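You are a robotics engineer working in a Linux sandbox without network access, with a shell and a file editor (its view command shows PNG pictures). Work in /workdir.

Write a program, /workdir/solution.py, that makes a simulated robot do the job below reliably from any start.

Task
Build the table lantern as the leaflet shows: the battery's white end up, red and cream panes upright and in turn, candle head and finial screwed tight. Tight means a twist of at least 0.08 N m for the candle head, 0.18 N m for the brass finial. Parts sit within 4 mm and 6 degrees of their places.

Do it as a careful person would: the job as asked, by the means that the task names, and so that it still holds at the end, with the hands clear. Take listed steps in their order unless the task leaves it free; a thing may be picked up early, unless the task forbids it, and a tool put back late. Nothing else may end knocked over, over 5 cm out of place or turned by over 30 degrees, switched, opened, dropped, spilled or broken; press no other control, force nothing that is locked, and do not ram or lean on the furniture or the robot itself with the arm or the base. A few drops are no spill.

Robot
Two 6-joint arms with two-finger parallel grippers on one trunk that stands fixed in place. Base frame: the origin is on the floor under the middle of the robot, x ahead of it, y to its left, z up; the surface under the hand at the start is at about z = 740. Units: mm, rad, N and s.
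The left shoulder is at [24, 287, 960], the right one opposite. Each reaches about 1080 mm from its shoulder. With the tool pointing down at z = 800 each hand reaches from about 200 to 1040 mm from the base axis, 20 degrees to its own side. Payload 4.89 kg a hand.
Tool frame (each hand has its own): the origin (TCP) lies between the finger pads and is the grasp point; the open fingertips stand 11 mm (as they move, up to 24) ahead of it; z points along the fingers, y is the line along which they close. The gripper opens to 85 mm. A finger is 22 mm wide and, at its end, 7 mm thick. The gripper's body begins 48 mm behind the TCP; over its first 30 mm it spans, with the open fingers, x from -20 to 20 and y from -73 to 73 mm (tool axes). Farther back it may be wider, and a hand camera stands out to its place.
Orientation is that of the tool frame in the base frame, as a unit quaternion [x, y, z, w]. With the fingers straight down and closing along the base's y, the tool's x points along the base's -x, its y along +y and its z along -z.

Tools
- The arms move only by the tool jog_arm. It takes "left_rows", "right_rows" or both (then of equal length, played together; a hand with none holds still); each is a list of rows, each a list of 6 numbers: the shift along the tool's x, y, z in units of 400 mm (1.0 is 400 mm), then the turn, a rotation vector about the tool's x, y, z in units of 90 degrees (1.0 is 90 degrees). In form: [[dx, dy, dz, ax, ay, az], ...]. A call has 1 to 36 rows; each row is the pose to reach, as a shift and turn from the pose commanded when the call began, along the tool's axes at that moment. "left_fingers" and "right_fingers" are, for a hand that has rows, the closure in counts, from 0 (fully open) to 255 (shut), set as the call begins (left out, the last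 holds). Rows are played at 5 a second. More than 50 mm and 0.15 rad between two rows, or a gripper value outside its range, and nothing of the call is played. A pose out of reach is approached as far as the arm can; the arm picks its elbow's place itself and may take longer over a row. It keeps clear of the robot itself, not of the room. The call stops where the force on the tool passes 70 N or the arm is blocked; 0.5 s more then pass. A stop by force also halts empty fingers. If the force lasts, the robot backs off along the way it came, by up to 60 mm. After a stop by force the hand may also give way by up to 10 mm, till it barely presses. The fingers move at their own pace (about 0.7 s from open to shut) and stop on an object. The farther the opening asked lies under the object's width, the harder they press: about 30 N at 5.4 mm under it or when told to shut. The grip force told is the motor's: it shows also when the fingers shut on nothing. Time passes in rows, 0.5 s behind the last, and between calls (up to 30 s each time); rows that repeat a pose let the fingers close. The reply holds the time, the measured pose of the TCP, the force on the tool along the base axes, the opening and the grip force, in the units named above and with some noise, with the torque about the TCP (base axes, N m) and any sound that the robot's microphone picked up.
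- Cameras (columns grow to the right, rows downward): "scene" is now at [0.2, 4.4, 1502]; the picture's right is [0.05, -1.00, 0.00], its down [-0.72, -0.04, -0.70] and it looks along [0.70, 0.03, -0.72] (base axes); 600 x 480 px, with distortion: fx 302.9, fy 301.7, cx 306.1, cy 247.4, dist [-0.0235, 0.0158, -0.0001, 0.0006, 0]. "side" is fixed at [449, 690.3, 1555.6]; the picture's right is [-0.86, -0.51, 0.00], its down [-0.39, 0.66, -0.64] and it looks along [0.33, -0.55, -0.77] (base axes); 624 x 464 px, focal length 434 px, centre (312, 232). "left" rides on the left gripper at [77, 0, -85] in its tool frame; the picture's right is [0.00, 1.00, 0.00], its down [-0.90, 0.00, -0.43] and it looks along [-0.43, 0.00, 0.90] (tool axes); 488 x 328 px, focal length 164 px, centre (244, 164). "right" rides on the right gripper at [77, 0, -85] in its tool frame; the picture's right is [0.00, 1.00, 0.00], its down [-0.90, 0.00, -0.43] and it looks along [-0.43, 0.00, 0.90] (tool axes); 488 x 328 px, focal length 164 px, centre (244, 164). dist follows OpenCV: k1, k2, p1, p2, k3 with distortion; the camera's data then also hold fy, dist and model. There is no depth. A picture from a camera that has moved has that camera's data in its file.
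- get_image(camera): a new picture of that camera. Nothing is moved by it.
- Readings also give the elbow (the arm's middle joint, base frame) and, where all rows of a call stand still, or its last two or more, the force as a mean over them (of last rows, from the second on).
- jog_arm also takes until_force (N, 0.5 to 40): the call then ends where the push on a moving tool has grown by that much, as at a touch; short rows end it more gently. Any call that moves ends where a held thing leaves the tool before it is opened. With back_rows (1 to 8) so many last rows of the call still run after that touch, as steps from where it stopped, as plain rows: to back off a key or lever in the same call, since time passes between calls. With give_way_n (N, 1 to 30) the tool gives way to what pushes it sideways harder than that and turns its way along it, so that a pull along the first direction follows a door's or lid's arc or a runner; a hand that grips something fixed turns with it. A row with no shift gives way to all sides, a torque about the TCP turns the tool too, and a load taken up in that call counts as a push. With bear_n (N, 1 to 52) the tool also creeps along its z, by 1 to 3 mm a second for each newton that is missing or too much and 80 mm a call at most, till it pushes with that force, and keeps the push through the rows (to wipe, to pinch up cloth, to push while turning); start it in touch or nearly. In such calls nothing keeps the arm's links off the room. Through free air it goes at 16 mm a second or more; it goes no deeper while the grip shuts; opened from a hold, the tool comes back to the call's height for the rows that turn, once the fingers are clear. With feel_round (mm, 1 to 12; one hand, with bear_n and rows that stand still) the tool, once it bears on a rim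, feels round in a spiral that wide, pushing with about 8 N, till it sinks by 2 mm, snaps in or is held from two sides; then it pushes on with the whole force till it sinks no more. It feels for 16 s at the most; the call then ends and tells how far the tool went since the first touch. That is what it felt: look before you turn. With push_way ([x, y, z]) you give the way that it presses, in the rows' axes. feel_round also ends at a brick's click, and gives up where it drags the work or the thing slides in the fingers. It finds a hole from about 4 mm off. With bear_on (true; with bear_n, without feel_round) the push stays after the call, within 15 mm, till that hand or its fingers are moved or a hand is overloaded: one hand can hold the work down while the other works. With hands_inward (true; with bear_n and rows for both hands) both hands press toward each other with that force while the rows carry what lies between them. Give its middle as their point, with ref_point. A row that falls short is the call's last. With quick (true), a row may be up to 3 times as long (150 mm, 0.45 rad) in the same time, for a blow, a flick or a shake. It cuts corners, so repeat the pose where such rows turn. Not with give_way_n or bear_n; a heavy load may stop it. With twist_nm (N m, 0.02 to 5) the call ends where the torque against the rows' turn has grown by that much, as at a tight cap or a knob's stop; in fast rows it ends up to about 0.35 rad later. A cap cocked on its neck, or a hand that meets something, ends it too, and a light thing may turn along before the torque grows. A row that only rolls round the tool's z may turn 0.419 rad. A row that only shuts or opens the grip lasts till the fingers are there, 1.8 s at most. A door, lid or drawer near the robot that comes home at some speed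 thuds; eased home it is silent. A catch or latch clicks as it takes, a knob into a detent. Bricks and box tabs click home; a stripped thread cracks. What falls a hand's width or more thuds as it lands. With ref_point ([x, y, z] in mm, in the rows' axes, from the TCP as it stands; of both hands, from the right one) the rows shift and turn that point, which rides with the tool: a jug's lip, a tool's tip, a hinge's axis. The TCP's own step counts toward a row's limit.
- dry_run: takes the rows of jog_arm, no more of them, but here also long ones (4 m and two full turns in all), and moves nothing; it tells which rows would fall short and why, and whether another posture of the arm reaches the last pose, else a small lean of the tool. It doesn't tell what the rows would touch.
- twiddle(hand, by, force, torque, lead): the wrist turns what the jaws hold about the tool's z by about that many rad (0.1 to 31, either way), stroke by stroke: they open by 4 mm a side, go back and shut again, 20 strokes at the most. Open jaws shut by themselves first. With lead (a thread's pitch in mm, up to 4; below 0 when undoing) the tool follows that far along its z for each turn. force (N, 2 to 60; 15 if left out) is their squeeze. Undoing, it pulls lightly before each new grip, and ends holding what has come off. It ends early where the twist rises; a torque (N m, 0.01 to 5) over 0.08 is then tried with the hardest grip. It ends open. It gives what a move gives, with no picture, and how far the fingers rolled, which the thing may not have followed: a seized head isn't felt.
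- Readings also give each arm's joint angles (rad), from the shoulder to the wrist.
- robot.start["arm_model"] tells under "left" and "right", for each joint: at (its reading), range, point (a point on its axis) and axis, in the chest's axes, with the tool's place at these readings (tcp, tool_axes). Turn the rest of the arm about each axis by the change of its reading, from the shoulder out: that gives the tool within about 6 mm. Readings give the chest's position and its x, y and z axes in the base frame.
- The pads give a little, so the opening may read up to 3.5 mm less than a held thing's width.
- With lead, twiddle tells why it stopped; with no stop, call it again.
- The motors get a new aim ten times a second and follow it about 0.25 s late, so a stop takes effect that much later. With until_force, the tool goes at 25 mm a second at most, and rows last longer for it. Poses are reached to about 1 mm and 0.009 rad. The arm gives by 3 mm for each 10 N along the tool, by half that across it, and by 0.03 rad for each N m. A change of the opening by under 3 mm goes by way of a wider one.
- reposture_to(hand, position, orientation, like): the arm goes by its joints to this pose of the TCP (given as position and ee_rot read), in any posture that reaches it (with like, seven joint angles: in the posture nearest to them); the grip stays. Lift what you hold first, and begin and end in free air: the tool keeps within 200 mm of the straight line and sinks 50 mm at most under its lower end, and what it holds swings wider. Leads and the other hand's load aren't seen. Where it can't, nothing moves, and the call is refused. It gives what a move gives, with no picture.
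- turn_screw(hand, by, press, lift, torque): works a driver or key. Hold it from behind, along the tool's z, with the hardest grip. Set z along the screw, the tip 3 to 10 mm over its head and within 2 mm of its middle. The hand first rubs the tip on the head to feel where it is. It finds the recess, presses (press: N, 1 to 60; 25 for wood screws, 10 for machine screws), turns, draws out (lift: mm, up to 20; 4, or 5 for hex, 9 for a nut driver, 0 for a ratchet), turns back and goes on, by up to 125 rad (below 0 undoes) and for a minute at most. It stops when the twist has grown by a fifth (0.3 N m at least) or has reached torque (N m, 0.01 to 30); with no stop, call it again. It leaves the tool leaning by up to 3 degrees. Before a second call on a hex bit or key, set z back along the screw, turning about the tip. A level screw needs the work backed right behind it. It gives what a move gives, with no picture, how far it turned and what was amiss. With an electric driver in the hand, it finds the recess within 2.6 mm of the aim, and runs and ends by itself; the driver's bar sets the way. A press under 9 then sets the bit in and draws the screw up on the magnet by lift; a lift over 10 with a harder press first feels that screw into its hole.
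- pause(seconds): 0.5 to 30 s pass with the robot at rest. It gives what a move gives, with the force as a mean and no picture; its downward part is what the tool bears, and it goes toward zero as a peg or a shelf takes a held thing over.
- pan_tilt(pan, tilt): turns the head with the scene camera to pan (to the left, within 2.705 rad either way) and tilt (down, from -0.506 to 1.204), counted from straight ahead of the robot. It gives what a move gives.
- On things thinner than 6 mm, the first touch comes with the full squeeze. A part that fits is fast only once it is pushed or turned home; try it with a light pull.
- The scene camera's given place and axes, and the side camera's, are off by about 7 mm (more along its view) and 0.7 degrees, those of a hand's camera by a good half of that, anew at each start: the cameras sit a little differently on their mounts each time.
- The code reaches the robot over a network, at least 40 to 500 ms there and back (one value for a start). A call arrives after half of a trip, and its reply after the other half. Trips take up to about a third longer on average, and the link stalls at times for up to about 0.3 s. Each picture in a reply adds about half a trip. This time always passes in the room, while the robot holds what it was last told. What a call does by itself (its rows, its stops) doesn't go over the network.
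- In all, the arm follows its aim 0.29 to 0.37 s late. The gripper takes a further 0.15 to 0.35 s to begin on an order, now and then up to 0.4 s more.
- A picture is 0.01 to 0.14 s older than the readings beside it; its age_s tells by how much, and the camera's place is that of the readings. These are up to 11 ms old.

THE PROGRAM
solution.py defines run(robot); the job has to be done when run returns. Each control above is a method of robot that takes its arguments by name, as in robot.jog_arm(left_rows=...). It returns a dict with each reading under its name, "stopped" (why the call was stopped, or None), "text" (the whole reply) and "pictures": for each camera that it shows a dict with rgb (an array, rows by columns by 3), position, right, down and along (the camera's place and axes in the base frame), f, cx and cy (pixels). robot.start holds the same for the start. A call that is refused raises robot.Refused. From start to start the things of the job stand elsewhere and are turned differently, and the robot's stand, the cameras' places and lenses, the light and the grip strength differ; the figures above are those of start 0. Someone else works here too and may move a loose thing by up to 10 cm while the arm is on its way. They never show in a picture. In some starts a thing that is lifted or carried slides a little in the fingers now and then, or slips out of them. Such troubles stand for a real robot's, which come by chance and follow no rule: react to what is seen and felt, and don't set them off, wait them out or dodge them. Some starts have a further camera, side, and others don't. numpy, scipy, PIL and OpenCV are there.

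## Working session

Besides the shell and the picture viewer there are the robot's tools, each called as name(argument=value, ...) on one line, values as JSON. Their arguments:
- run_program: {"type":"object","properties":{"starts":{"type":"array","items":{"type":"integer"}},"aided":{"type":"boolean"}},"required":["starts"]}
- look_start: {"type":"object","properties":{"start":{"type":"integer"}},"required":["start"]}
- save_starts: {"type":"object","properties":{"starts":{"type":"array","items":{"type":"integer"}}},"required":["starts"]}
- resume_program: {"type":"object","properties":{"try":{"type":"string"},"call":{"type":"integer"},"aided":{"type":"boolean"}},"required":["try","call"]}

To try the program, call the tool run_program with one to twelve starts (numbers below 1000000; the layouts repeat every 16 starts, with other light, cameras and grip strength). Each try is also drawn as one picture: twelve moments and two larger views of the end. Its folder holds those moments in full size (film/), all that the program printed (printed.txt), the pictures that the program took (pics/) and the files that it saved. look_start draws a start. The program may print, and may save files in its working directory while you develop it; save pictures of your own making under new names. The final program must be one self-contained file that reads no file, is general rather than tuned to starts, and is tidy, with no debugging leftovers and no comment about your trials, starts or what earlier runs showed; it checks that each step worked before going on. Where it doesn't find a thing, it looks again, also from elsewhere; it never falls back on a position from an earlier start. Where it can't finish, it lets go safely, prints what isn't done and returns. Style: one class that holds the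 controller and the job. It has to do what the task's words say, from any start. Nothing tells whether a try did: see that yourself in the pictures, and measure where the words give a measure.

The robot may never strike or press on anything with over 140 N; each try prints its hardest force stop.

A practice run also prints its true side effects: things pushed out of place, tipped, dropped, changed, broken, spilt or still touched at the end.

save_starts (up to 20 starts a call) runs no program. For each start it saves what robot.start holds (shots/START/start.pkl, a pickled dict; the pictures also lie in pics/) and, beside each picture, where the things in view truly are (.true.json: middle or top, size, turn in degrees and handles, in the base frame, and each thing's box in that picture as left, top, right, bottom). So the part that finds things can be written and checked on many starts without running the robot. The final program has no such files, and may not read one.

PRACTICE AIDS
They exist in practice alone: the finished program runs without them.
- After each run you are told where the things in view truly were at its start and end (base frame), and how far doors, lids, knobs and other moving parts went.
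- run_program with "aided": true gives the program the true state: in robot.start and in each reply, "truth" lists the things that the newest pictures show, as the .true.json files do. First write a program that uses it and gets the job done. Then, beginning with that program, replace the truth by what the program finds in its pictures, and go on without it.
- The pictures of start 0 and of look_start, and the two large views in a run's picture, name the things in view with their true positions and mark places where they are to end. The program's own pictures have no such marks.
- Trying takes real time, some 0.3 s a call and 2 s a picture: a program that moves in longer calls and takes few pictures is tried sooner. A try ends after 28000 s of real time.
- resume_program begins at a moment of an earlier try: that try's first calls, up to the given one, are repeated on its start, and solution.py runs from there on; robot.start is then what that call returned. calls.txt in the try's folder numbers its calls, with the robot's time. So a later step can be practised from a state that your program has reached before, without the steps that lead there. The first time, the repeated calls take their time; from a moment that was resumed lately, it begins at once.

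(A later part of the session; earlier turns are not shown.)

```bash
cd /workdir; cat src/b_vision.py; cat src/dev.py; cat build.py; cat smoke.py
```

```text
# ---------------------------------------------------------------- pictures

def make_view(picture, lens, opening):
    """A hand camera's picture. Its lens record holds the corrections that calibration finds."""
    axes = np.array([picture["right"], picture["down"], picture["along"]], float).T
    told = twist(picture["position"], Rotation.from_matrix(axes).as_rotvec())
    rgb = cv2.GaussianBlur(np.asarray(picture["rgb"], np.float32), (0, 0), 0.6)
    return Record(rgb=rgb, told=told, tool=told @ inverse(CAMERA_MOUNT), lens=lens, f=picture["f"],
                  centre=np.array([picture["cx"], picture["cy"]]) - 0.5, maps=None,
                  gripper=[planes_of(solid) for solid in hand_solids(opening)[:7]])


def camera_of(view):
    return view.told @ twist(view.lens.error[:3], view.lens.error[3:6])


def project(view, points):
    local = carry(inverse(camera_of(view)), points)
    focal = view.f * (1 + view.lens.error[6])
    return focal * local[..., :2] / np.maximum(local[..., 2:], 1.0) + view.centre


def in_picture(view, pixels, border=3):
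    size = np.array(view.rgb.shape[1::-1])
    return ((pixels > border) & (pixels < size - 1 - border)).all(axis=-1)


def behind_gripper(view, points, grow):
    to_tool = inverse(view.tool)
    local, eye = carry(to_tool, points), carry(to_tool, camera_of(view)[:3, 3])
    return np.any([hidden(local, eye, planes, grow) for planes in view.gripper], axis=0)


def colour_maps(view):
    """How much each pixel looks like each material, judged against the table's own colour."""
    if view.maps is not None:
        return view.maps
    rows, columns = np.mgrid[:view.rgb.shape[0]:2, :view.rgb.shape[1]:2]
    rays = np.dstack([(columns - view.centre[0]) / view.f, (rows - view.centre[1]) / view.f,
                      np.ones(rows.shape)])
    covered = behind_gripper(view, carry(camera_of(view), 400 * rays.reshape(-1, 3)), 4)
    covered = cv2.resize(covered.reshape(rows.shape).astype(np.uint8), view.rgb.shape[1::-1])
    if view.lens.white is None:
        grid = np.array(list(itertools.product(range(600, 950, 10), range(-300, 600, 10), [TABLE])))
        pixels = project(view, grid)
        column, row = pixels[in_picture(view, pixels)].astype(int).T
        seen = view.rgb[row, column][covered[row, column] == 0]
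        view.lens.white = np.median(seen[seen[:, 1] > 0.85 * np.median(seen[:, 1])], axis=0)
    red, light, blue = np.log((view.rgb + 6) / (view.lens.white + 6)).transpose(2, 0, 1)
    warm, sunny = red - light, light - blue
    table = (ramp(np.abs(warm), 0.1, 0.06) * ramp(np.abs(sunny - 0.05), 0.16, 0.11)
             * ramp(light, -0.8, -0.6) * (1 - covered))
    contrast = light - cv2.blur(light * table, (71, 71)) / (cv2.blur(table, (71, 71)) + 1e-3)
    plain = ramp(np.abs(warm), 0.14, 0.07)
    wood = np.maximum(ramp(warm - sunny, 0.1, 0.28), ramp(warm, 0.38, 0.55) * ramp(sunny, 0.8, 0.6))
    view.maps = {
        "wood": wood * ramp(warm, 0.02, 0.1),
        "red": ramp(warm, 0.6, 1.0),
        "green": ramp(-warm, 0.15, 0.35) * ramp(sunny, -0.4, -0.25),
        "blue": ramp(-warm - sunny, 0.2, 0.55) * ramp(-sunny, 0.1, 0.22) * ramp(-warm, 0.04, 0.12),
        "brass": ramp(sunny - warm, 0.2, 0.5) * ramp(warm, -0.1, 0),
        "amber": ramp(warm, 0.12, 0.25) * ramp(sunny, 0.3, 0.55),
        "yellow": ramp(sunny, 0.15, 0.35) * ramp(light, -0.7, -0.35),
        "pine": ramp(warm, 0.07, 0.15) * ramp(sunny, 0.04, 0.14) * (1 - wood),
        "white": ramp(contrast, 0.06, 0.22) * plain * ramp(np.abs(sunny + 0.02), 0.2, 0.1),
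        "frost": ramp(-contrast, 0.04, 0.16) * plain * ramp(np.abs(sunny + 0.1), 0.16, 0.08)
        * ramp(light, -1.0, -0.8),
        "paper": ramp(-sunny, 0.06, 0.12) * plain * ramp(light, -0.5, -0.25),
        "leaf": ndimage.grey_dilation(ramp(ndimage.black_tophat(light, 7), 0.12, 0.3)
                                      * ramp(-warm, -0.01, 0.03) * ramp(sunny, 0.08, 0.18), 5),
        "trim": ndimage.grey_dilation(ramp(ndimage.white_tophat(sunny, 7), 0.06, 0.18)
                                      * ramp(warm, -0.02, 0.02) * ramp(light, -0.9, -0.6), 3),
        "table": table,
        "open": 1.0 - covered}
    view.maps["painted"] = ndimage.grey_closing(np.maximum(view.maps["red"], view.maps["yellow"]), 7)
    view.maps = {name: values.astype(np.float32) for name, values in view.maps.items()}
    return view.maps


def sample(picture, pixels):
    return cv2.remap(picture, pixels.astype(np.float32), None, cv2.INTER_LINEAR)


def without(view, parts):
    """The view with what these parts cover ruled out."""
    maps = dict(colour_maps(view))
    maps["open"] = maps["open"].copy()
    for corners in [carry(part.pose, solid) for part in parts for solid in MODELS[part.kind].solids]:
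        depth = carry(inverse(camera_of(view)), corners)[:, 2:] - 20
        ahead = depth[:, 0] > 0
        if ahead.any():
            share = depth[ahead, None] / (depth[ahead, None] - depth[~ahead])
            cuts = corners[ahead, None] * (1 - share) + corners[~ahead] * share
            pixels = project(view, np.r_[corners[ahead], cuts.reshape(-1, 3)])
            cv2.fillConvexPoly(maps["open"], cv2.convexHull(pixels.round().astype(np.int32)), 0.0)
    return Record(**{**vars(view), "maps": maps})


def colour_score(shape, places, axes, views):
    """How well the colours in the views agree with a part at each of these places."""
    score = 0.0
    for colour, probes, weight in shape.colours:
        points = places[:, None] + probes @ axes[:3, :3].T
        total = count = 0.0
        for view in views:
            maps, pixels = colour_maps(view), project(view, points)
            seen = sample(maps["open"], pixels)
            total += (seen * sample(maps[colour], pixels)).sum(axis=1)
            count += seen.sum(axis=1)
        score += weight * total / np.maximum(count, min(1.5, 0.5 * len(views)) * len(probes))
    return score / sum(weight for _, _, weight in shape.colours if weight > 0)


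def colour_candidates(shape, heading, views, allowed, count):
    """The best places on the table for a part turned about so, by colour, as (score, pose)."""
    step = float(np.clip(shape.radius / 8, 4, 14))
    xs, ys = np.arange(440, 1200, step), np.arange(-620, 860, step)
    places = np.stack(np.meshgrid(xs, ys, [TABLE]), axis=-1).reshape(-1, 3)
    places = places[allowed(places)]
    if not len(places):
        return []
    yaws = heading + (np.zeros(1) if not shape.period else np.arange(-30, 30, 7.5)
                      if shape.period == 60 else np.arange(-36, 37, 6))
    scores = np.array([np.concatenate([colour_score(shape, chunk, turn("z", yaw), views) for chunk
                                       in np.array_split(places, len(places) // 8000 + 1)])
                       for yaw in yaws])
    best, found = scores.max(axis=0), []
    for _ in range(count):
        index = best.argmax()
        place, yaw, score = places[index], yaws[scores[:, index].argmax()], best[index]
        nearby = place + np.mgrid[-3:4, -3:4, :1].reshape(3, -1).T * step / 3
        for angle in yaw + np.arange(-4.5, 5, 1.5) if shape.period else [0]:
            finer = colour_score(shape, nearby, turn("z", angle), views)
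            if finer.max() > score:
                place, yaw, score = nearby[finer.argmax()], angle, finer.max()
        found.append((score, upright(*place, yaw)))
        best = np.where(np.linalg.norm(places - place, axis=1) < shape.radius + 25, -9, best)
    return found


def evidence(points, views, materials):
    """How surely the views that can see these points show one of the materials there."""
    total, count = 0.0, 0
    for view in views:
        maps, pixels = colour_maps(view), project(view, points)
        seen = sample(maps["open"], pixels) > 0.5
        shown = sample(np.max([maps[material] for material in materials], axis=0), pixels)
        total, count = total + seen * shown, count + seen
    return np.where(count > 1, (total / np.maximum(count, 1)) ** 2, 0.3 * np.where(count, total, 0.7))


def looks_score(looks, poses, views):
    """How well the colours in the views agree with a part in each of these poses."""
    return sum(weight * evidence(probes @ poses[:, :3, :3].transpose(0, 2, 1) + poses[:, None, :3, 3],
                                 views, materials).mean(axis=1) for materials, probes, weight in looks)


def toppled_candidates(shape, looks, views, solids, low, high):
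    """The poses, however the part may lie, that agree best with the colours between two corners."""
    random, (materials, inside, _) = np.random.default_rng(0), looks[0]
    seeds = np.dstack([random.uniform(low, high, (900, 900, 2)),
                       TABLE + 220 * random.random((900, 900)) ** 2.5])
    seeds = seeds[evidence(seeds, views, materials) > random.uniform(0.35, 0.7, (900, 900))]
    if not len(seeds):
        return []

    def merit(poses):
        lowest = (poses[:, 2, :3] @ np.concatenate(shape.solids).T).min(axis=1) + poses[:, 2, 3] - TABLE
        return looks_score(looks, poses, views) - ramp(-lowest, 4, 12) - 0.1 * ramp(lowest, 3, 10)

    size = 24000
    angles = np.c_[random.uniform(0, 360, size), random.choice([0, 90, 90, 180], size), np.zeros(size)]
    poses = np.tile(np.eye(4), (size, 1, 1))
    poses[:, :3, :3] = Rotation.from_euler("ZXZ", angles, degrees=True).as_matrix()
    poses[::3, :3, :3] = Rotation.random(size // 3, 0).as_matrix()
    anchors = inside[random.integers(len(inside), size=size), :, None]
    poses[:, :3, 3] = seeds[random.integers(len(seeds), size=size)] - (poses[:, :3, :3] @ anchors)[..., 0]
    poses, centre = poses[np.argsort(-merit(poses))[:200]], shift(z=shape.height / 2)
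    for reach in (6, 4, 3, 2, 1.5, 1):
        steps = np.tile(np.eye(4), (len(poses) * 16, 1, 1))
        noise = random.normal(size=(len(steps), 6)) * reach * (np.arange(len(steps)) % 16 > 0)[:, None]
        steps[:, :3, 3] = noise[:, :3]
        steps[:, :3, :3] = Rotation.from_rotvec(noise[:, 3:] * 1.5 / shape.height).as_matrix()
        tries = np.repeat(poses, 16, axis=0) @ centre @ steps @ inverse(centre)
        poses = tries[merit(tries).reshape(-1, 16).argmax(axis=1) + 16 * np.arange(len(poses))]
    scores = merit(poses) - [buried(shape, pose, solids) > 0.35 for pose in poses]
    middles, found = (poses @ centre)[:, :3, 3], []
    while len(found) < 3 and scores.max() > 0.12:
        best = scores.argmax()
        found.append(poses[best])
        scores[(np.linalg.norm(middles - middles[best], axis=1) < shape.height / 2)
               & (np.abs(poses[:, :3, 2] @ poses[best, :3, 2]) > 0.8)] = 0
    return found


def picture_is_upright(pose, views):
    """Whether a pane in this pose has its blossoms or leaves, which fill the upper half, on top."""
    face, moment = sheet(range(-20, 21, 2), range(14, 112, 2)), 0.0
    for view in views:
        pixels = project(view, carry(pose, face))[None]
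        red, green, _ = sample(view.rgb, pixels)[0].T + 10
        seen = sample(colour_maps(view)["open"], pixels)[0] > 0.5
        if seen.mean() > 0.9:
            motif = np.abs(np.log(red / green) - np.median(np.log(red / green)))
            moment += (motif * seen) @ (face[:, 2] - face[:, 2].mean())
    return moment >= 0


GRID = np.mgrid[400:1250:5, -700:950:5, TABLE:TABLE + 1].transpose(1, 2, 3, 0)[:, :, 0]


def on_grid(values, places):
    cells = np.rint((places[..., :2] - GRID[0, 0, :2]) / 5).astype(int)
    cells = np.clip(cells, 0, np.array(values.shape) - 1)
    return values[cells[..., 0], cells[..., 1]]


def away(place):
    """For each cell of the grid, its level distance from a place."""
    return np.linalg.norm(GRID[..., :2] - place[:2], axis=-1)


def table_corner(views):
    """The near right corner of the table top, from where the views show it bare."""
    seen = np.max([sample(colour_maps(view)["table"], project(view, GRID)) for view in views], axis=0)
    labels = ndimage.label(ndimage.binary_opening(seen > 0.5, np.ones((3, 3))))[0]
    middle = labels[(np.abs(GRID[..., :2] - (780, 100)) < (180, 400)).all(axis=-1)]
    bare = labels == np.bincount(middle[middle > 0]).argmax()
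    near = [GRID[column.argmax(), 0, 0] for column in bare.T[np.abs(GRID[0, :, 1]) < 350] if column.any()]
    right = [GRID[0, row.argmax(), 1] for row in bare[np.abs(GRID[:, 0, 0] - 800) < 170] if row.any()]
    return np.array([np.percentile(near, 30), np.median(right)])


def depth_inside(cells):
    """For each cell of the grid, how far it lies inside a region; below 0 outside."""
    return 5 * (ndimage.distance_transform_edt(cells) - ndimage.distance_transform_edt(~cells))


# ---------------------------------------------------------------- fitting models to edges

def visible_edges(shape, pose, view, others):
    """The model's edge samples that this view shows: points, pixels, and normals in the picture."""
    eye = camera_of(view)[:3, 3]
    own_eye = carry(inverse(pose), eye)
    one = ((own_eye - shape.points) * shape.one).sum(axis=1) > 0
    other = ((own_eye - shape.points) * shape.other).sum(axis=1) > 0
    bend = (shape.one * shape.other).sum(axis=1)
    chosen = np.flatnonzero((one != other) | (one & other & ((bend < 0.8) | (bend > 0.9999))))
    for planes in shape.planes:
        chosen = chosen[~hidden(shape.points[chosen], own_eye, planes, -0.4)]
    points = carry(pose, shape.points[chosen])
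    keep = in_picture(view, project(view, points)) & ~behind_gripper(view, points, 2.5)
    for planes in others:
        keep[keep] = ~hidden(points[keep], eye, planes, 0.3)
    chosen, points = chosen[keep], points[keep]
    pixels = project(view, points)
    along = project(view, points + shape.tangents[chosen] @ pose[:3, :3].T) - pixels
    return Record(view=view, points=points, pixels=pixels, normals=unit(along)[:, ::-1] * (-1, 1),
                  weight=np.minimum(np.linalg.norm(along, axis=1) * 1.6, 1.0)
                  * np.where((one != other)[chosen], 1.0, 0.5))


def edge_profiles(edges, reach):
    """Edge strength across each sample: offsets in pixels, raw slope, and a share from 0 to 1."""
    offsets = np.arange(-reach - 0.5, reach + 0.51, 0.25)
    across = edges.pixels[:, None] + edges.normals[:, None] * offsets[:, None]
    along = edges.normals[:, None, ::-1] * (1, -1)
    colour = np.mean([cv2.remap(edges.view.rgb, (across + k * along).astype(np.float32), None,
                                cv2.INTER_CUBIC, borderMode=cv2.BORDER_REPLICATE)
                      for k in (-1, 0, 1)], axis=0)
    slope = np.linalg.norm(colour[:, 4:] - colour[:, :-4], axis=2)
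    relative = (slope / (colour[:, 2:-2].mean(axis=2) + 30)) ** 2
    return offsets[2:-2], slope, relative / (relative + 0.09 ** 2)


def edge_offsets(edges, reach):
    """Where the picture's edge lies from each sample, in pixels, and how clear it is."""
    offsets, slope, share = edge_profiles(edges, reach + 0.5)
    peaks = (slope[:, 1:-1] >= slope[:, :-2]) & (slope[:, 1:-1] > slope[:, 2:])
    liking = peaks * slope[:, 1:-1] * np.exp(-(offsets[1:-1] / reach) ** 2)
    rows, best = np.arange(len(slope)), liking.argmax(axis=1) + 1
    before, peak, after = (slope[rows, best + k] for k in (-1, 0, 1))
    between = 0.5 * (before - after) / np.minimum(before - 2 * peak + after, -1e-6)
    return offsets[best] + 0.25 * np.clip(between, -1, 1), share[rows, best] * peaks.any(axis=1)


def edge_weights(edges, offsets, share, reach):
    return edges.weight * share / (1 + (offsets / (0.3 * reach)) ** 2) / 0.6 ** 2


def edge_jacobians(edges, pivot):
    """How the samples move across their edges with the part's pose and with the lens error."""
    view, camera = edges.view, camera_of(edges.view)
    local = carry(inverse(camera), edges.points)
    outward = ((edges.pixels - view.centre) * edges.normals).sum(axis=1, keepdims=True)
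    slope = np.c_[view.f * edges.normals, -outward] / local[:, 2:]
    world = slope @ camera[:3, :3].T
    return (np.c_[world, np.cross(edges.points - pivot, world)],
            np.c_[-slope, np.cross(slope, local), outward])


def freedom(x=0.0, y=0.0, z=0.0, roll=0.0, pitch=0.0, yaw=0.0, axes=np.eye(4)):
    """How far a pose may be off along and about some axes, as a matrix of standard steps."""
    spread = np.r_[x, y, z, np.radians([roll, pitch, yaw])]
    return np.kron(np.eye(2), axes[:3, :3]) * spread


def search_pose(shape, pose, views, spread, pivot, others, random):
    """The pose within the spread at which the model's edges meet the most edges in the views."""
    sets = [visible_edges(shape, pose, view, others) for view in views]
    sets = [edges for edges in sets if len(edges.points)]
    if not sets:
        return np.zeros(6)
    moves = np.concatenate([edge_jacobians(edges, pivot)[0] for edges in sets]) @ spread
    reach = float(np.clip(np.ceil(2.5 * np.linalg.norm(moves, axis=1).max()), 2, 30))
    share = np.concatenate([edge_profiles(edges, reach)[2] * 1.5 * edges.weight[:, None]
                            for edges in sets])
    share = (share - 0.7 * ndimage.uniform_filter1d(share, 21, axis=1)) / len(share)
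    tries, rows = np.zeros((1, 6)), np.arange(len(share))
    for scale, count in ((1.1, 2500), (0.3, 800), (0.1, 400)):
        tries = np.r_[tries, tries[random.integers(len(tries), size=count)]
                      + random.normal(size=(count, 6)) * scale * spread.any(axis=0)]
        columns = np.clip(np.rint((tries @ moves.T + reach) * 4).astype(int), 0, share.shape[1] - 1)
        scores = share[rows, columns].sum(axis=1) - 0.004 * (tries ** 2).sum(axis=1)
        tries = tries[np.argsort(-scores)[:12]]
    return spread @ tries[0]


def edges_met(edges, offsets, share):
    return (edges.weight * ramp(share, 0.1, 0.4) * ramp(np.abs(offsets), 1.3, 0.6)).sum()


def height_support(shape, pose, view, others):
    """Of the model's edges that tell its height, the share that the view shows at this pose."""
    edges = visible_edges(shape, pose, view, others)
    if not len(edges.points):
        return 0.0
    edges.weight = edges.weight * edge_jacobians(edges, pose[:3, 3])[0][:, 2] ** 2
    return edges_met(edges, *edge_offsets(edges, 1.5)) / (edges.weight.sum() + 1)


def fit_pose(shape, pose, views, spread, others=(), pivot=(0, 0, 0), search=True):
    """Fits a model to the views. Gives the pose, the share of its edges found, and its doubt."""
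    random = np.random.default_rng(0)
    pivot, step = carry(pose, pivot), np.zeros(6)
    for scale in (1.0, 0.35) if search else ():
        step += search_pose(shape, nudged(pose, step, pivot), views, spread * scale,
                            pivot + step[:3], others, random)
    amount, support, seen = np.linalg.pinv(spread) @ step, 0.0, 0
    for reach in (2.5, 2.0, 1.5, 1.5):
        step = spread @ amount
        normal, pull, found, total = np.eye(6), -amount, 0.0, 0.0
        for view in views:
            edges = visible_edges(shape, nudged(pose, step, pivot), view, others)
            if len(edges.points):
                offsets, share = edge_offsets(edges, reach)
                moves = edge_jacobians(edges, pivot + step[:3])[0] @ spread
                weights = edge_weights(edges, offsets, share, reach)
                normal += moves.T @ (moves * weights[:, None])
                pull += moves.T @ (offsets * weights)
                found += edges_met(edges, offsets, share)
                total += edges.weight.sum()
        amount = amount + np.linalg.solve(normal, pull)
        support, seen = found / max(total, 6.0), total
    return Record(pose=nudged(pose, spread @ amount, pivot), support=support, seen=seen,
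                  doubt=spread @ np.linalg.solve(normal, spread.T))


def sureness(fit):
    """A fit's support, counted for less where few edges were in sight."""
    return fit.support * fit.seen / (fit.seen + 20)


def adjust_lens(shape, pose, views, others, reach, sightings=None):
    """One step that adjusts the lens error and a part's place together; gives the new place.

    It matches the edges in the views or, with sightings, where each view showed the whole part.
    """
    lens, stiffness = views[0].lens, np.array([3, 3, 5, 0.006, 0.006, 0.006, 0.003]) ** -2.0
    normal, pull = np.diag(np.r_[stiffness, 0.01, 0.01, 100]), np.r_[-stiffness * lens.error, 0, 0, 0]
    for index, view in enumerate(views):
        edges = visible_edges(shape, pose, view, others)
        if not len(edges.points):
            continue
        if sightings:
            shown = camera_of(view) @ sightings[index] @ inverse(pose)
            pixels = project(view, carry(shown, edges.points))
            offsets, share = ((pixels - edges.pixels) * edges.normals).sum(axis=1), 0.02
        else:
            offsets, share = edge_offsets(edges, reach)
        by_pose, by_lens = edge_jacobians(edges, pose[:3, 3])
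        moves, weights = np.c_[by_lens, by_pose[:, (0, 1, 5)]], edge_weights(edges, offsets, share, reach)
        normal += moves.T @ (moves * weights[:, None])
        pull += moves.T @ (offsets * weights)
    *change, x, y, yaw = np.linalg.solve(normal, pull)
    lens.error = lens.error + change
    return nudged(pose, np.array([x, y, 0, 0, 0, yaw]), pose[:3, 3])


def calibrate(shape, views, poses, others):
    """The lens error and the place that best explain the views, each of which gave one of the poses."""
    lens, results = views[0].lens, []
    first = lens.error
    sightings = [inverse(camera_of(view)) @ pose for view, pose in zip(views, poses)]
    for rough, depth in ((True, 0), (False, 0), (True, 7), (True, -7)):
        pose, lens.error = poses[-1], first
        for reach in (40, 15, 6) if rough else ():
            pose = adjust_lens(shape, pose, views, others, reach, sightings)
        lens.error = lens.error + depth * np.eye(7)[2]
        for reach in (7, 6, 5, 4, 4, 3, 3, 2.5, 2, 2, 1.5, 1.5, 1.5):
            pose = adjust_lens(shape, pose, views, others, reach)
        supports = [fit_pose(shape, pose, [view], freedom(0.3, 0.3), others, search=False).support
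                    for view in views]
        results.append(Record(error=lens.error, pose=pose, support=np.mean(supports), worst=min(supports)))
        if min(supports) > 0.82:
            break
    lens.error = first
    return max(results, key=lambda result: result.support)


import pickle, base64, zlib, traceback, time
np.set_printoptions(suppress=True, linewidth=200, precision=2)


LOG = open('log.txt', 'w', buffering=1)
_print = print


def print(*words, file=None):
    _print(*words, file=LOG)
    if file is None:
        _print(*words)


def P(p):
    return f"({p[0,3]:.1f},{p[1,3]:.1f},{p[2,3]:.1f} y{yaw_of(p):.1f} l{lean_of(p):.1f})"


class Dev(LanternBuilder):
    def __init__(self, robot):
        self.panes = None; self.prepared = False; self.calls = 0; self.shots = []; self.marks = {}
        LanternBuilder.__init__(self, robot)

    def note(self, *words):
        print(f"[{self.calls}]", *[(f"{P(w.pose)} s{w.support:.2f} n{w.seen:.0f}" if isinstance(w, Record) else w) for w in words], file=LOG)

    def call(self, control, **arguments):
        self.calls += 1
        reply = LanternBuilder.call(self, control, **arguments)
        extra = [l for l in reply['text'].split('\n') if l.strip() and not l.startswith(('left_', 'right_', 'time_s', 'chest', 'head pan', 'left joints', 'right joints', 'truth'))]
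        if reply.get('stopped') or control != 'jog_arm' or any('sound' in l.lower() or 'heard' in l.lower() for l in extra):
            self.note('    <', control, ' | '.join(extra).replace('the force on the tool changed by as much as was asked; the commanded pose now lies on the row\'s line, as far along as the tool got', 'touch')[:400])
        return reply

    def look(self, hand):
        self.calls += 1
        reply = self.robot.get_image(camera=hand)
        view = make_view(reply["pictures"][hand], self.lenses[hand], self.opening(hand))
        if self.held and self.held.hand == hand:
            self.set_pose(self.held.part, view.tool @ self.held.pose)
        self.shots.append(dict(truth=reply.get('truth'), call=self.calls, hand=hand, told=view.told, f=view.f, centre=view.centre, opening=self.opening(hand),
                               error=self.lenses[hand].error.copy(), white=self.lenses[hand].white,
                               held=self.held and (self.name(self.held.part), self.held.hand, self.held.pose.copy()),
                               parts={n: (p.kind, p.pose.copy(), p.frame and self.name(p.frame)) for n, p in self.parts.items()}))
        return view

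    def persist(self, step, part, place):
        if step == self.install and part.frame is self.parts["base"]:
            return
        LanternBuilder.persist(self, step, part, place)
        if step == self.install:
            self.mark(self.name(part))

    def sort_panes(self):
        self.panes = self.panes or LanternBuilder.sort_panes(self)
        return self.panes

    def prepare(self):
        if not self.prepared:
            LanternBuilder.prepare(self)
            self.prepared = True
            self.mark("cal")

    def name(self, part):
        return next(n for n, p in self.parts.items() if p is part)

    def mark(self, tag):
        state = {k: v for k, v in vars(self).items() if k not in ('robot', 'readings', 'shots', 'marks', 'overview')}
        self.marks[tag] = (self.calls, base64.b64encode(zlib.compress(pickle.dumps(state))).decode())
        self.note('MARK', tag, 't', self.readings['time_s'])

    def restore(self, blob):
        vars(self).update(pickle.loads(zlib.decompress(base64.b64decode(blob))))
        self.overview = []
        for part in self.parts.values(): part.missing = getattr(part, 'missing', False)
        self.aim = {hand: self.tool(hand) for hand in HANDS}

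    def dump(self):
        pickle.dump(dict(shots=self.shots, marks=self.marks), open('log.pkl', 'wb'))


def run(robot):
    b = Dev(robot)
    if STATE:
        b.restore(STATE)
    try:
        script(b)
        print('DONE', b.calls, 'cpu', round(time.process_time()))
    except Exception:
        print(traceback.format_exc(), file=LOG); print('FAILED', b.calls, traceback.format_exc().strip().split('\n')[-1])
    b.dump()
import sys,pickle
# usage: build.py script.py [run mark]
src=''.join(open(f'src/{n}.py').read() for n in ('a_geometry','b_vision','c_controller'))
if sys.argv[1]=='final':
    src=''.join(l for l in src.splitlines(True) if not l.rstrip().endswith('# dev'))
    open('solution.py','w').write(src+open('src/run.py').read()); sys.exit()
state=None
if len(sys.argv)>2:
    call,state=pickle.load(open(f'runs/{sys.argv[2]}/log.pkl','rb'))['marks'][sys.argv[3]]; print('resume at call',call)
open('solution.py','w').write(src+open('src/dev.py').read()+f'\n\nSTATE = {state!r}\n\n\n'+open(sys.argv[1]).read())
# smoke.py RUN : plays solution.py against a fake robot that shows the recorded pictures of RUN
import sys,os,glob,pickle,numpy as np,cv2,tempfile
from scipy.spatial.transform import Rotation as R
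run=glob.glob(f'/workdir/runs/{sys.argv[1]}*')[0]
S=pickle.load(open(run+'/log.pkl','rb'))['shots']
F=sorted([f for f in glob.glob(run+'/pics/*.png') if f.endswith(('left.png','right.png'))],key=lambda f:int(os.path.basename(f).split('_')[0]))[-len(S):]
src=open('/workdir/solution.py').read(); os.makedirs('/tmp/smoke'+sys.argv[1],exist_ok=True); os.chdir('/tmp/smoke'+sys.argv[1])
G={'__name__':'solution'}; exec(compile(src,'solution.py','exec'),G)
class Fake:
    class Refused(Exception): pass
    def __init__(s):
        s.pose={h:G['shift'](540,y,1090)@G['downward']() for h,y in (('left',150),('right',-310))}; s.open={'left':85,'right':85}; s.k=0; s.start=s.read()
    def read(s,**more):
        r=dict(stopped=None,text='torque asked for',time_s=0,**more)
        for h,p in s.pose.items(): r.update({h+'_position':p[:3,3].tolist(),h+'_ee_rot':R.from_matrix(p[:3,:3]).as_quat().tolist(),h+'_grip_width':s.open[h],h+'_gripper_force':0,h+'_wrist_force':[0,0,0],h+'_joint angles':[0]*7})
        return r
    def jog_arm(s,**a):
        stop=None
        for h in s.pose:
            rows=a.get(h+'_rows')
            if not rows: continue
            assert len(rows)<=36; p0=s.pose[h]; last=p0
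            for row in rows:
                p=p0@G['twist'](np.array(row[:3])*400,np.array(row[3:])*np.pi/2); d=np.linalg.inv(last)@p; last=p
                assert np.linalg.norm(d[:3,3])<50.01 and np.linalg.norm(G['rotvec_of'](d))<0.1501,(d,)
            s.pose[h]=last; f=sys._getframe(); names={}
            while f: names.setdefault(f.f_code.co_name,f); f=f.f_back
            if h+'_fingers' in a:
                s.open[h]=85.5*(1-a[h+'_fingers']/255)
                if a[h+'_fingers']==255: s.open[h]=names['pinch'].f_locals['grasp'].width if 'pinch' in names else 4 if 'regrip' in names else 0
            if 'lower' in names and names['lower'].f_locals['depth']>9.5:
                s.pose[h]=G['shift'](z=8)@last; stop='touch'
        return {**s.read(),'stopped':stop}
    def twiddle(s,**a): return s.read()
    def get_image(s,camera):
        want=s.pose[camera]@G['CAMERA_MOUNT']
        ks=[k for k in range(max(0,s.k-3),min(len(S),s.k+14)) if S[k]['hand']==camera] or [k for k in range(len(S)) if S[k]['hand']==camera]
        k=min(ks,key=lambda k:np.linalg.norm((S[k]['told']-want)[:3,3])+60*np.linalg.norm((S[k]['told']-want)[:3,:3])+3*abs(k-s.k)+(S[k]['opening']-s.open[camera])**2/30); s.k=k+1; t=S[k]['told']
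        return s.read(pictures={camera:dict(rgb=cv2.imread(F[k])[:,:,::-1],right=t[:3,0],down=t[:3,1],along=t[:3,2],position=t[:3,3],f=S[k]['f'],cx=S[k]['centre'][0]+.5,cy=S[k]['centre'][1]+.5)})
G['run'](Fake())
```

```bash
cd /workdir; cat full.py; cat s7.py; cat lg.py; cat dv.py; for r in 77 81 86; do echo == $r; grep -n "plan pane.*False" runs/032_start$r/log.txt | head -3; done
```

```text
def script(b):
    b.work()
class Dropper(Dev):
    doomed = False

    def set_in(self, seat):
        name = self.name(self.held.part)
        self.doomed = name in self.victims
        self.victims.discard(name)
        return Dev.set_in(self, seat)

    def glide(self, hand, *goals, step=40):
        if not (self.doomed and self.loaded(hand) and len(goals) >= 3):
            return Dev.glide(self, hand, *goals, step=step)
        self.doomed = False
        poses = [self.aim[hand]]
        for goal in goals:
            poses += straight_way(hand, poses[-1], goal, step)
        cut = int(self.rng.integers(1, len(poses) - 2))
        self.play(hand, poses[1:cut])
        held, self.held = self.held, None
        self.note("DROP", self.name(held.part), cut, len(poses), P(held.part.pose))
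        self.play(hand, (poses[cut:] + poses[-1:] * 6)[:7], **{hand + "_fingers": int(255 * (1 - (held.width + 7) / 85.5))})
        self.set_pose(held.part, self.tool(hand) @ held.pose)
        raise RuntimeError(f"the {held.part.kind} was dropped on purpose")

    def persist(self, step, part, place):
        try:
            Dev.persist(self, step, part, place)
        except (RuntimeError, LookupError) as trouble:
            if step != self.install or part.kind in ("crown", "roof", "finial"):
                raise
            print("GAVE UP", self.name(part), trouble)
            if self.held:
                self.put_aside()


def run(robot):
    b = Dropper(robot)
    b.rng = np.random.default_rng(int(abs(robot.start["left_position"][0] * 10 + robot.start["right_position"][1] * 100)))
    b.victims = VICTIMS(b.rng)
    if STATE:
        b.restore(STATE)
    try:
        b.work()
        print('DONE', b.calls, 'cpu', round(time.process_time()))
    except Exception:
        print(traceback.format_exc(), file=LOG); print('FAILED', b.calls, traceback.format_exc().strip().split('\n')[-1])
    b.dump()


def VICTIMS(rng):
    return {*(f"pane {k}" for k in rng.permutation(6)[:3]), (f"post {rng.integers(1, 6)}", "battery", "candle head", "chimney")[rng.choice([0, 0, 0, 1, 2, 2, 3])],
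            ("crown", "crown", "finial")[rng.integers(3)]}
import sys,glob,re
# lg.py run : condensed log
for r in sorted(glob.glob(f'/workdir/runs/{sys.argv[1]}*')):
    print('==',r); L=open(r+'/log.txt').read().split('\n'); out=[]
    for l in L:
        m=re.search(r'in hand (\S+) (\S+) \[(.*?)\]',l)
        if m and (abs(float(m[1]))>1.6 or float(m[2])<0.6): out.append(l[:150])
        m=re.search(r'track .* s(\S+) n(\d+) \[\s*(\S+)\s+(\S+)\s*\]',l)
        if m and int(m[2])>0 and (float(m[1])<0.6 or abs(float(m[3]))>6 or abs(float(m[4]))>6): out.append(l)
        m=re.search(r'DOWN .*? (\d+) (True|False)',l)
        if m and m[1]!='0': out.append(l)
        m=re.search(r"SEATED .* s(\S+) n",l)
        if m and float(m[1])<0.8: out.append(l)
        if re.search(r'again|FOUND|SQUARE|Not fin|FAILED|DONE|left the tool|sound|calibrated|park |site |NOTE|blocked|70 N|not done',l): out.append(l[:220])
    print('\n'.join(out))
import pickle,time,sys
exec(open('/workdir/src/a_geometry.py').read()); exec(open('/workdir/src/b_vision.py').read())
from mont import mont
import truth
np.set_printoptions(suppress=True,linewidth=200,precision=2)
def load(run,lenses=None):
    L=lenses or {h:Record(error=np.zeros(7),white=None) for h in HANDS}
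    out=[]
    for s in pickle.load(open(f'/workdir/runs/{run}/shots.pkl','rb')):
        if s['cam'] in L:
            v=make_view(s,L[s['cam']],s[s['cam']+'_grip_width']); v.tag=s['tag']; v.raw=s['rgb']; out.append(v)
    return out,L
def draw(v,items,sc=2,others=(),crop=True,gain=1):
    im=cv2.resize((np.asarray(v.raw)[:,:,::-1]*float(gain)).clip(0,255).astype(np.uint8),None,fx=sc,fy=sc,interpolation=cv2.INTER_CUBIC); al=[]
    for kind,pose in items:
        e=visible_edges(MODELS[kind] if isinstance(kind,str) else kind,pose,v,others)
        if not len(e.points): continue
        off,sh=edge_offsets(e,1.5); al.append(e.pixels)
        for p,o,s in zip((e.pixels+.5)*sc-.5,off,sh):
            cv2.circle(im,(int(p[0]*16),int(p[1]*16)),14,(0,255,0) if abs(o)<.9 and s>.25 else (255,0,255),-1,cv2.LINE_AA,4)
    if crop and al:
        al=np.concatenate(al); lo=np.maximum(al.min(0)-12,0)*sc; hi=(al.max(0)+12)*sc
        im=im[int(lo[1]):int(hi[1]),int(lo[0]):int(hi[0])].copy()
    cv2.putText(im,v.tag,(3,14),0,.45,(0,255,255),1)
    return im
def P(p): return f"({p[0,3]:.1f},{p[1,3]:.1f},{p[2,3]:.1f} y{yaw_of(p):.1f} l{lean_of(p):.1f})"
exec(open('/workdir/src/c_controller.py').read())
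import glob,os
def shots(run):
    run=glob.glob(f'/workdir/runs/{run}*')[0]
    S=pickle.load(open(run+'/log.pkl','rb'))['shots']; out={}
    files=sorted([f for f in glob.glob(run+'/pics/*.png') if f.endswith(('left.png','right.png'))],key=lambda f:int(os.path.basename(f).split('_')[0]))[-len(S):]
    for s,f in zip(S,files):
        out[s['call']]=(s,f)
    return out
def getview(S,call,error=None):
    s,f=S[call]; rgb=cv2.imread(f)[:,:,::-1]; t=s['told']
    v=make_view(dict(rgb=rgb,right=t[:3,0],down=t[:3,1],along=t[:3,2],position=t[:3,3],f=s['f'],cx=s['centre'][0]+.5,cy=s['centre'][1]+.5),Record(error=s['error'] if error is None else error,white=s['white']),s['opening'])
    v.raw=rgb; v.tag=str(call); v.parts=s['parts']; v.held=s['held']; v.hand=s['hand']
    return v
def solids(v,*but): return [pl for n,(k,p,f) in v.parts.items() if n not in but and f not in but for pl in carried_planes(MODELS[k],p)]
def fitto(im,n): 
    k=n/max(im.shape[:2]); return cv2.resize(im,None,fx=k,fy=k,interpolation=cv2.INTER_AREA if k<1 else cv2.INTER_CUBIC)
def shapefit(build,p0,sig,pose,views,others=None):
    p=np.array(p0,float); n=len(p)
    for it,reach in enumerate((4,3,2.5,2,1.5,1.5,1.5)):
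        sh=build(p); N=np.diag(np.r_[1/np.array(sig,float)**2,.01,.01,10]); g=np.r_[(np.array(p0)-p)/np.array(sig,float)**2,0,0,0]
        res=[]
        for v in views:
            e=visible_edges(sh,pose,v,others(v) if others else [])
            if not len(e.points): continue
            off,s=edge_offsets(e,reach); J=edge_jacobians(e,pose[:3,3])[0]
            loc=carry(inverse(pose),e.points); idx=np.argmin(np.linalg.norm(loc[:,None]-sh.points[None],axis=2),axis=1)
            cols=[]
            for k in range(n):
                q=p.copy(); q[k]+=.002; s2=build(q)
                if len(s2.points)!=len(sh.points): q[k]-=.004; s2=build(q); d=(sh.points-s2.points)[idx]/.002
                else: d=(s2.points-sh.points)[idx]/.002
                cols.append((J[:,:3]*(d@pose[:3,:3].T)).sum(1))
            A=np.c_[np.array(cols).T,J[:,(0,1,5)]]; w=e.weight*s/(1+(off/(.3*reach))**2)/.36
            N+=A.T@(A*w[:,None]); g+=A.T@(off*w); res.append(np.sqrt((w*off**2).sum()/w.sum()))
        st=np.linalg.solve(N,g); p+=st[:n]; pose=nudged(pose,np.array([st[n],st[n+1],0,0,0,st[n+2]]),pose[:3,3])
    print(p,np.sqrt(np.diag(np.linalg.inv(N)))[:n],P(pose),np.array(res))
    return build(p),pose
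def state(run,mark):
    import base64,zlib
    run=glob.glob(f'/workdir/runs/{run}*')[0]
    call,blob=pickle.load(open(run+'/log.pkl','rb'))['marks'][mark]
    b=LanternBuilder.__new__(LanternBuilder); vars(b).update(pickle.loads(zlib.decompress(base64.b64decode(blob))))
    b.note=lambda *w: print(*[(f"{P(x.pose)} s{x.support:.2f} n{x.seen:.0f}" if isinstance(x,Record) else x) for x in w])
    return b
== 77
371:[410] plan pane 1 2 False
373:[410] plan pane 1 1 False
403:[438] plan pane 1 2 False
== 81
348:[437] plan pane 1 2 False
489:[637] plan pane 1 2 False
490:[637] plan pane 56 2 False
== 86
457:[528] plan pane 1 2 False
458:[528] plan pane 1 0 False
474:[554] plan pane 1 2 False
```

```bash
cd /workdir; sed -n 355,385p runs/032_start77/log.txt | cut -c1-200; echo; sed -n 335,356p runs/032_start81/log.txt | cut -c1-200; echo; sed -n 442,470p runs/032_start86/log.txt | cut -c1-200
```

```text
[390]   gripped 3.9 17.2 [0.6, -0.7, 0.9]
[392]   in hand -1.5 0.84 [0.58] pinch [-0.34 -0.29 -1.44] foot [-0.34 -0.31 -1.44] [ 0.01  0.   -0.03]
[393] DROP pane 1 4 22 (874.7,-79.1,830.1 y-15.3 l2.4)
the pane was dropped on purpose; looking again
[394] MARK mishap 394 t 1030.4
[403]   loose pane (915.8,-197.4,755.7 y-106.6 l87.8) s0.88 n209 0.65 False 1.22
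[403]   loose pane (885.6,-179.1,742.0 y150.5 l90.0) s0.55 n111 0.29 False 0.67
[403]   loose pane (897.4,-100.5,852.8 y-149.2 l147.9) s0.61 n160 0.28 False 0.74
[403]   loose pane (666.5,71.3,765.7 y-141.0 l3.4) s0.36 n113 -0.06 True 0.41
[403]   loose pane (876.2,-88.8,747.3 y-14.4 l9.1) s0.60 n78 -0.14 True 0.58
[410]   loose pane (916.2,-198.0,756.7 y75.4 l89.0) s0.88 n352 0.85 False 1.25
[410]   loose pane (938.1,-87.9,742.0 y-170.0 l90.0) s0.58 n224 0.41 False 0.82
[410]   loose pane (876.5,-79.3,747.8 y106.0 l89.1) s0.40 n175 0.19 False -0.02
[410]   loose pane (659.3,71.8,766.0 y-145.7 l0.0) s0.00 n0 0.0 True 0.1
[410]   loose pane (868.8,-80.7,744.9 y-17.3 l13.2) s0.38 n102 0.01 True 0.43
[410] FOUND pane (943.6,-76.1,758.9 y-104.6 l91.0) [ 929.9  -137.02  757.79] 1.25 False
[410] plan pane 1 2 False
[410] plan pane 60 2 ('left', '(0.0,19.1,106.8 y90.0 l105.0)', '(599.4,-326.0,761.1 y-82.7 l165.0)', 41)
[410] plan pane 1 1 False
GAVE UP pane 1 no hand can take the pane as it lies
[410] plan pane 1 2 ('right', '(-0.0,0.0,118.4 y-0.0 l180.0)', '(869.2,-107.0,864.3 y-15.7 l177.3)', 54)
[413]   track pane rack (863.6,-129.0,740.0 y-15.8 l0.0) s0.93 n438 [-0.92 -0.12]
[413]   in rack (867.4,-112.4,746.0 y-15.7 l2.6) s0.99 n104 [ 0.59  0.01 -0.01]
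[413]   in rack (858.0,-145.8,746.0 y-15.9 l2.4) s0.88 n87 [ 0.75 -0.1  -0.01]
[413]   in rack (848.9,-179.4,746.0 y-15.5 l2.3) s0.91 n77 [ 0.89 -0.16 -0.  ]
[413]   in rack (839.7,-213.2,746.0 y-15.4 l2.3) s0.93 n92 [ 1.95 -0.51  0.02]
[415]   track pane rack (863.5,-128.9,740.0 y-15.8 l0.0) s0.93 n431 [-0.09  0.13]
[415]   in rack (867.6,-112.1,746.0 y-15.5 l2.5) s0.99 n107 [ 0.28  0.14 -0.01]
[415]   in rack (858.2,-145.8,746.0 y-15.5 l2.5) s0.88 n91 [ 0.22 -0.08 -0.  ]
[415]   in rack (848.9,-179.4,746.0 y-15.4 l2.3) s0.89 n59 [ 0.07 -0.09  0.  ]
[415]   in rack (839.9,-213.2,746.0 y-15.6 l2.3) s0.96 n94 [ 0.24 -0.16  0.  ]

[417]   in rack (830.0,-304.5,746.0 y10.3 l3.8) s0.94 n94 [-0.05 -0.09  0.  ]
[423]   gripped 4.2 17.1 [0.5, 0.2, -0.6]
[425]   in hand 0.75 0.7 [0.91] pinch [0.09 0.15 0.82] foot [0.1  0.67 0.82] [-0.28  0.01 -0.31]
[426] DROP pane 0 6 23 (799.4,-130.3,885.7 y10.2 l1.8)
[427]     < jog_arm heard: thud
the pane was dropped on purpose; looking again
[427] MARK mishap 427 t 1027.2
[437]   loose pane (778.6,-7.2,739.1 y-2.9 l72.0) s0.90 n239 0.33 False 1.06
[437]   loose pane (781.2,-25.9,742.0 y-131.5 l90.0) s0.57 n158 0.21 False 0.65
[437]   loose pane (780.6,-80.8,883.7 y-80.3 l170.4) s0.49 n171 0.12 False 0.51
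[437]   loose pane (733.2,53.3,766.5 y83.2 l3.1) s0.43 n128 -0.02 True 0.47
[437]   loose pane (801.5,-135.2,746.8 y10.6 l6.6) s0.39 n121 0.02 True 0.45
[437] FOUND pane (798.8,-124.4,777.7 y177.1 l108.0) [788.66 -65.81 758.38] 1.06 False
[437] plan pane 1 2 False
[437] plan pane 61 2 ('right', '(-0.0,-19.3,110.0 y90.0 l135.0)', '(691.1,-491.0,761.3 y-120.2 l135.0)', 63)
[437] plan pane 1 1 ('right', '(-0.8,-16.8,97.6 y90.0 l57.0)', '(782.5,-27.7,763.5 y98.5 l164.5)', 81)
[439]   track pane (799.0,-124.1,777.7 y177.3 l108.0) s0.83 n128 [0.21 0.23]
[441]   track pane (798.6,-123.4,777.7 y177.1 l108.0) s0.69 n132 [-0.41  0.73]
[446]   gripped 60.5 20.5 [-0.7, -0.9, -0.2]
[454]     < jog_arm stopped in row 5 (right hand): touch
[454]   put down (746.0,-396.5,745.6 y50.9 l90.0) [-0.3, -0.4, 1.2]
[463]   loose pane (684.3,-506.8,742.0 y-16.7 l90.0) s0.89 n362 0.39 False 1.12

[506]   in rack (892.6,-62.9,746.0 y21.1 l2.7) s0.84 n93 [-0.18 -0.26  0.01]
[508]   track pane rack (861.3,19.0,740.0 y21.0 l0.0) s0.89 n307 [ 0.06 -0.09]
[508]   in rack (879.8,-30.5,746.0 y20.8 l2.7) s0.96 n97 [-0.14  0.17 -0.01]
[508]   in rack (892.4,-63.2,746.0 y20.9 l2.8) s0.76 n98 [-0.03 -0.15  0.01]
[514]   gripped 4.0 20.2 [0.5, 0.3, 0.8]
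[516]   in hand -0.75 0.89 [0.95] pinch [-0.2  -0.08 -0.92] foot [-0.17  0.02 -0.93] [0.04 0.02 0.34]
[517] DROP pane 4 3 22 (878.8,-31.4,802.0 y20.5 l2.7)
the pane was dropped on purpose; looking again
[518] MARK mishap 518 t 1245.6
[528]   loose pane (646.3,216.6,806.8 y87.0 l108.4) s0.23 n122 0.13 False 0.29
[528]   loose pane (683.1,234.7,742.0 y26.6 l90.0) s0.02 n149 0.06 False 0.06
[528]   loose pane (556.9,-0.5,751.1 y-19.7 l25.8) s0.47 n93 0.07 False 0.43
[528]   loose pane (614.2,-3.2,766.2 y-105.1 l15.2) s0.53 n138 -0.07 True 0.56
[528]   loose pane (880.3,-30.5,746.2 y21.0 l4.1) s0.75 n138 0.05 True 0.79
[528] FOUND pane (880.3,-30.5,746.2 y21.0 l4.1) [881.84 -34.76 808.56] 0.79 True
[528] plan pane 1 2 False
[528] plan pane 1 0 False
[528] plan drag right (854.8,-41.2,895.0 y-0.0 l155.0) [-84.85 -84.85   0.  ] 108
[531]   track pane rack (861.3,19.1,740.0 y21.0 l0.0) s0.94 n300 [-0.03  0.13]
[531]   in rack (880.3,-30.1,746.2 y21.5 l4.4) s0.95 n97 [-0.03  0.22  0.02]
[531]   in rack (892.6,-63.0,746.0 y20.7 l2.7) s0.95 n91 [ 0.18  0.1  -0.  ]
[535]     < jog_arm stopped in row 9 (right hand): touch
[535]   pressed (854.2,-40.8,893.0 y-0.1 l154.9) [-0.7, 1.4, 0.5]
[536]   dragged (828.6,-67.8,893.1 y0.1 l154.9) [-1.0, 3.3, 5.6]
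[537]   dragged (805.7,-97.9,878.1 y0.0 l155.0) [0.8, -0.5, 0.2]
[538]   dragged (784.8,-125.6,862.7 y0.0 l155.0) [0.9, 1.3, -0.5]
[547]   loose pane (610.0,-25.4,824.6 y131.1 l133.2) s0.59 n95 0.05 False 0.38
[547]   loose pane (593.9,-41.2,869.4 y154.6 l179.4) s0.74 n97 0.09 False 0.65
[547]   loose pane (596.0,-54.2,742.5 y91.5 l72.8) s0.58 n73 0.05 False 0.5
```

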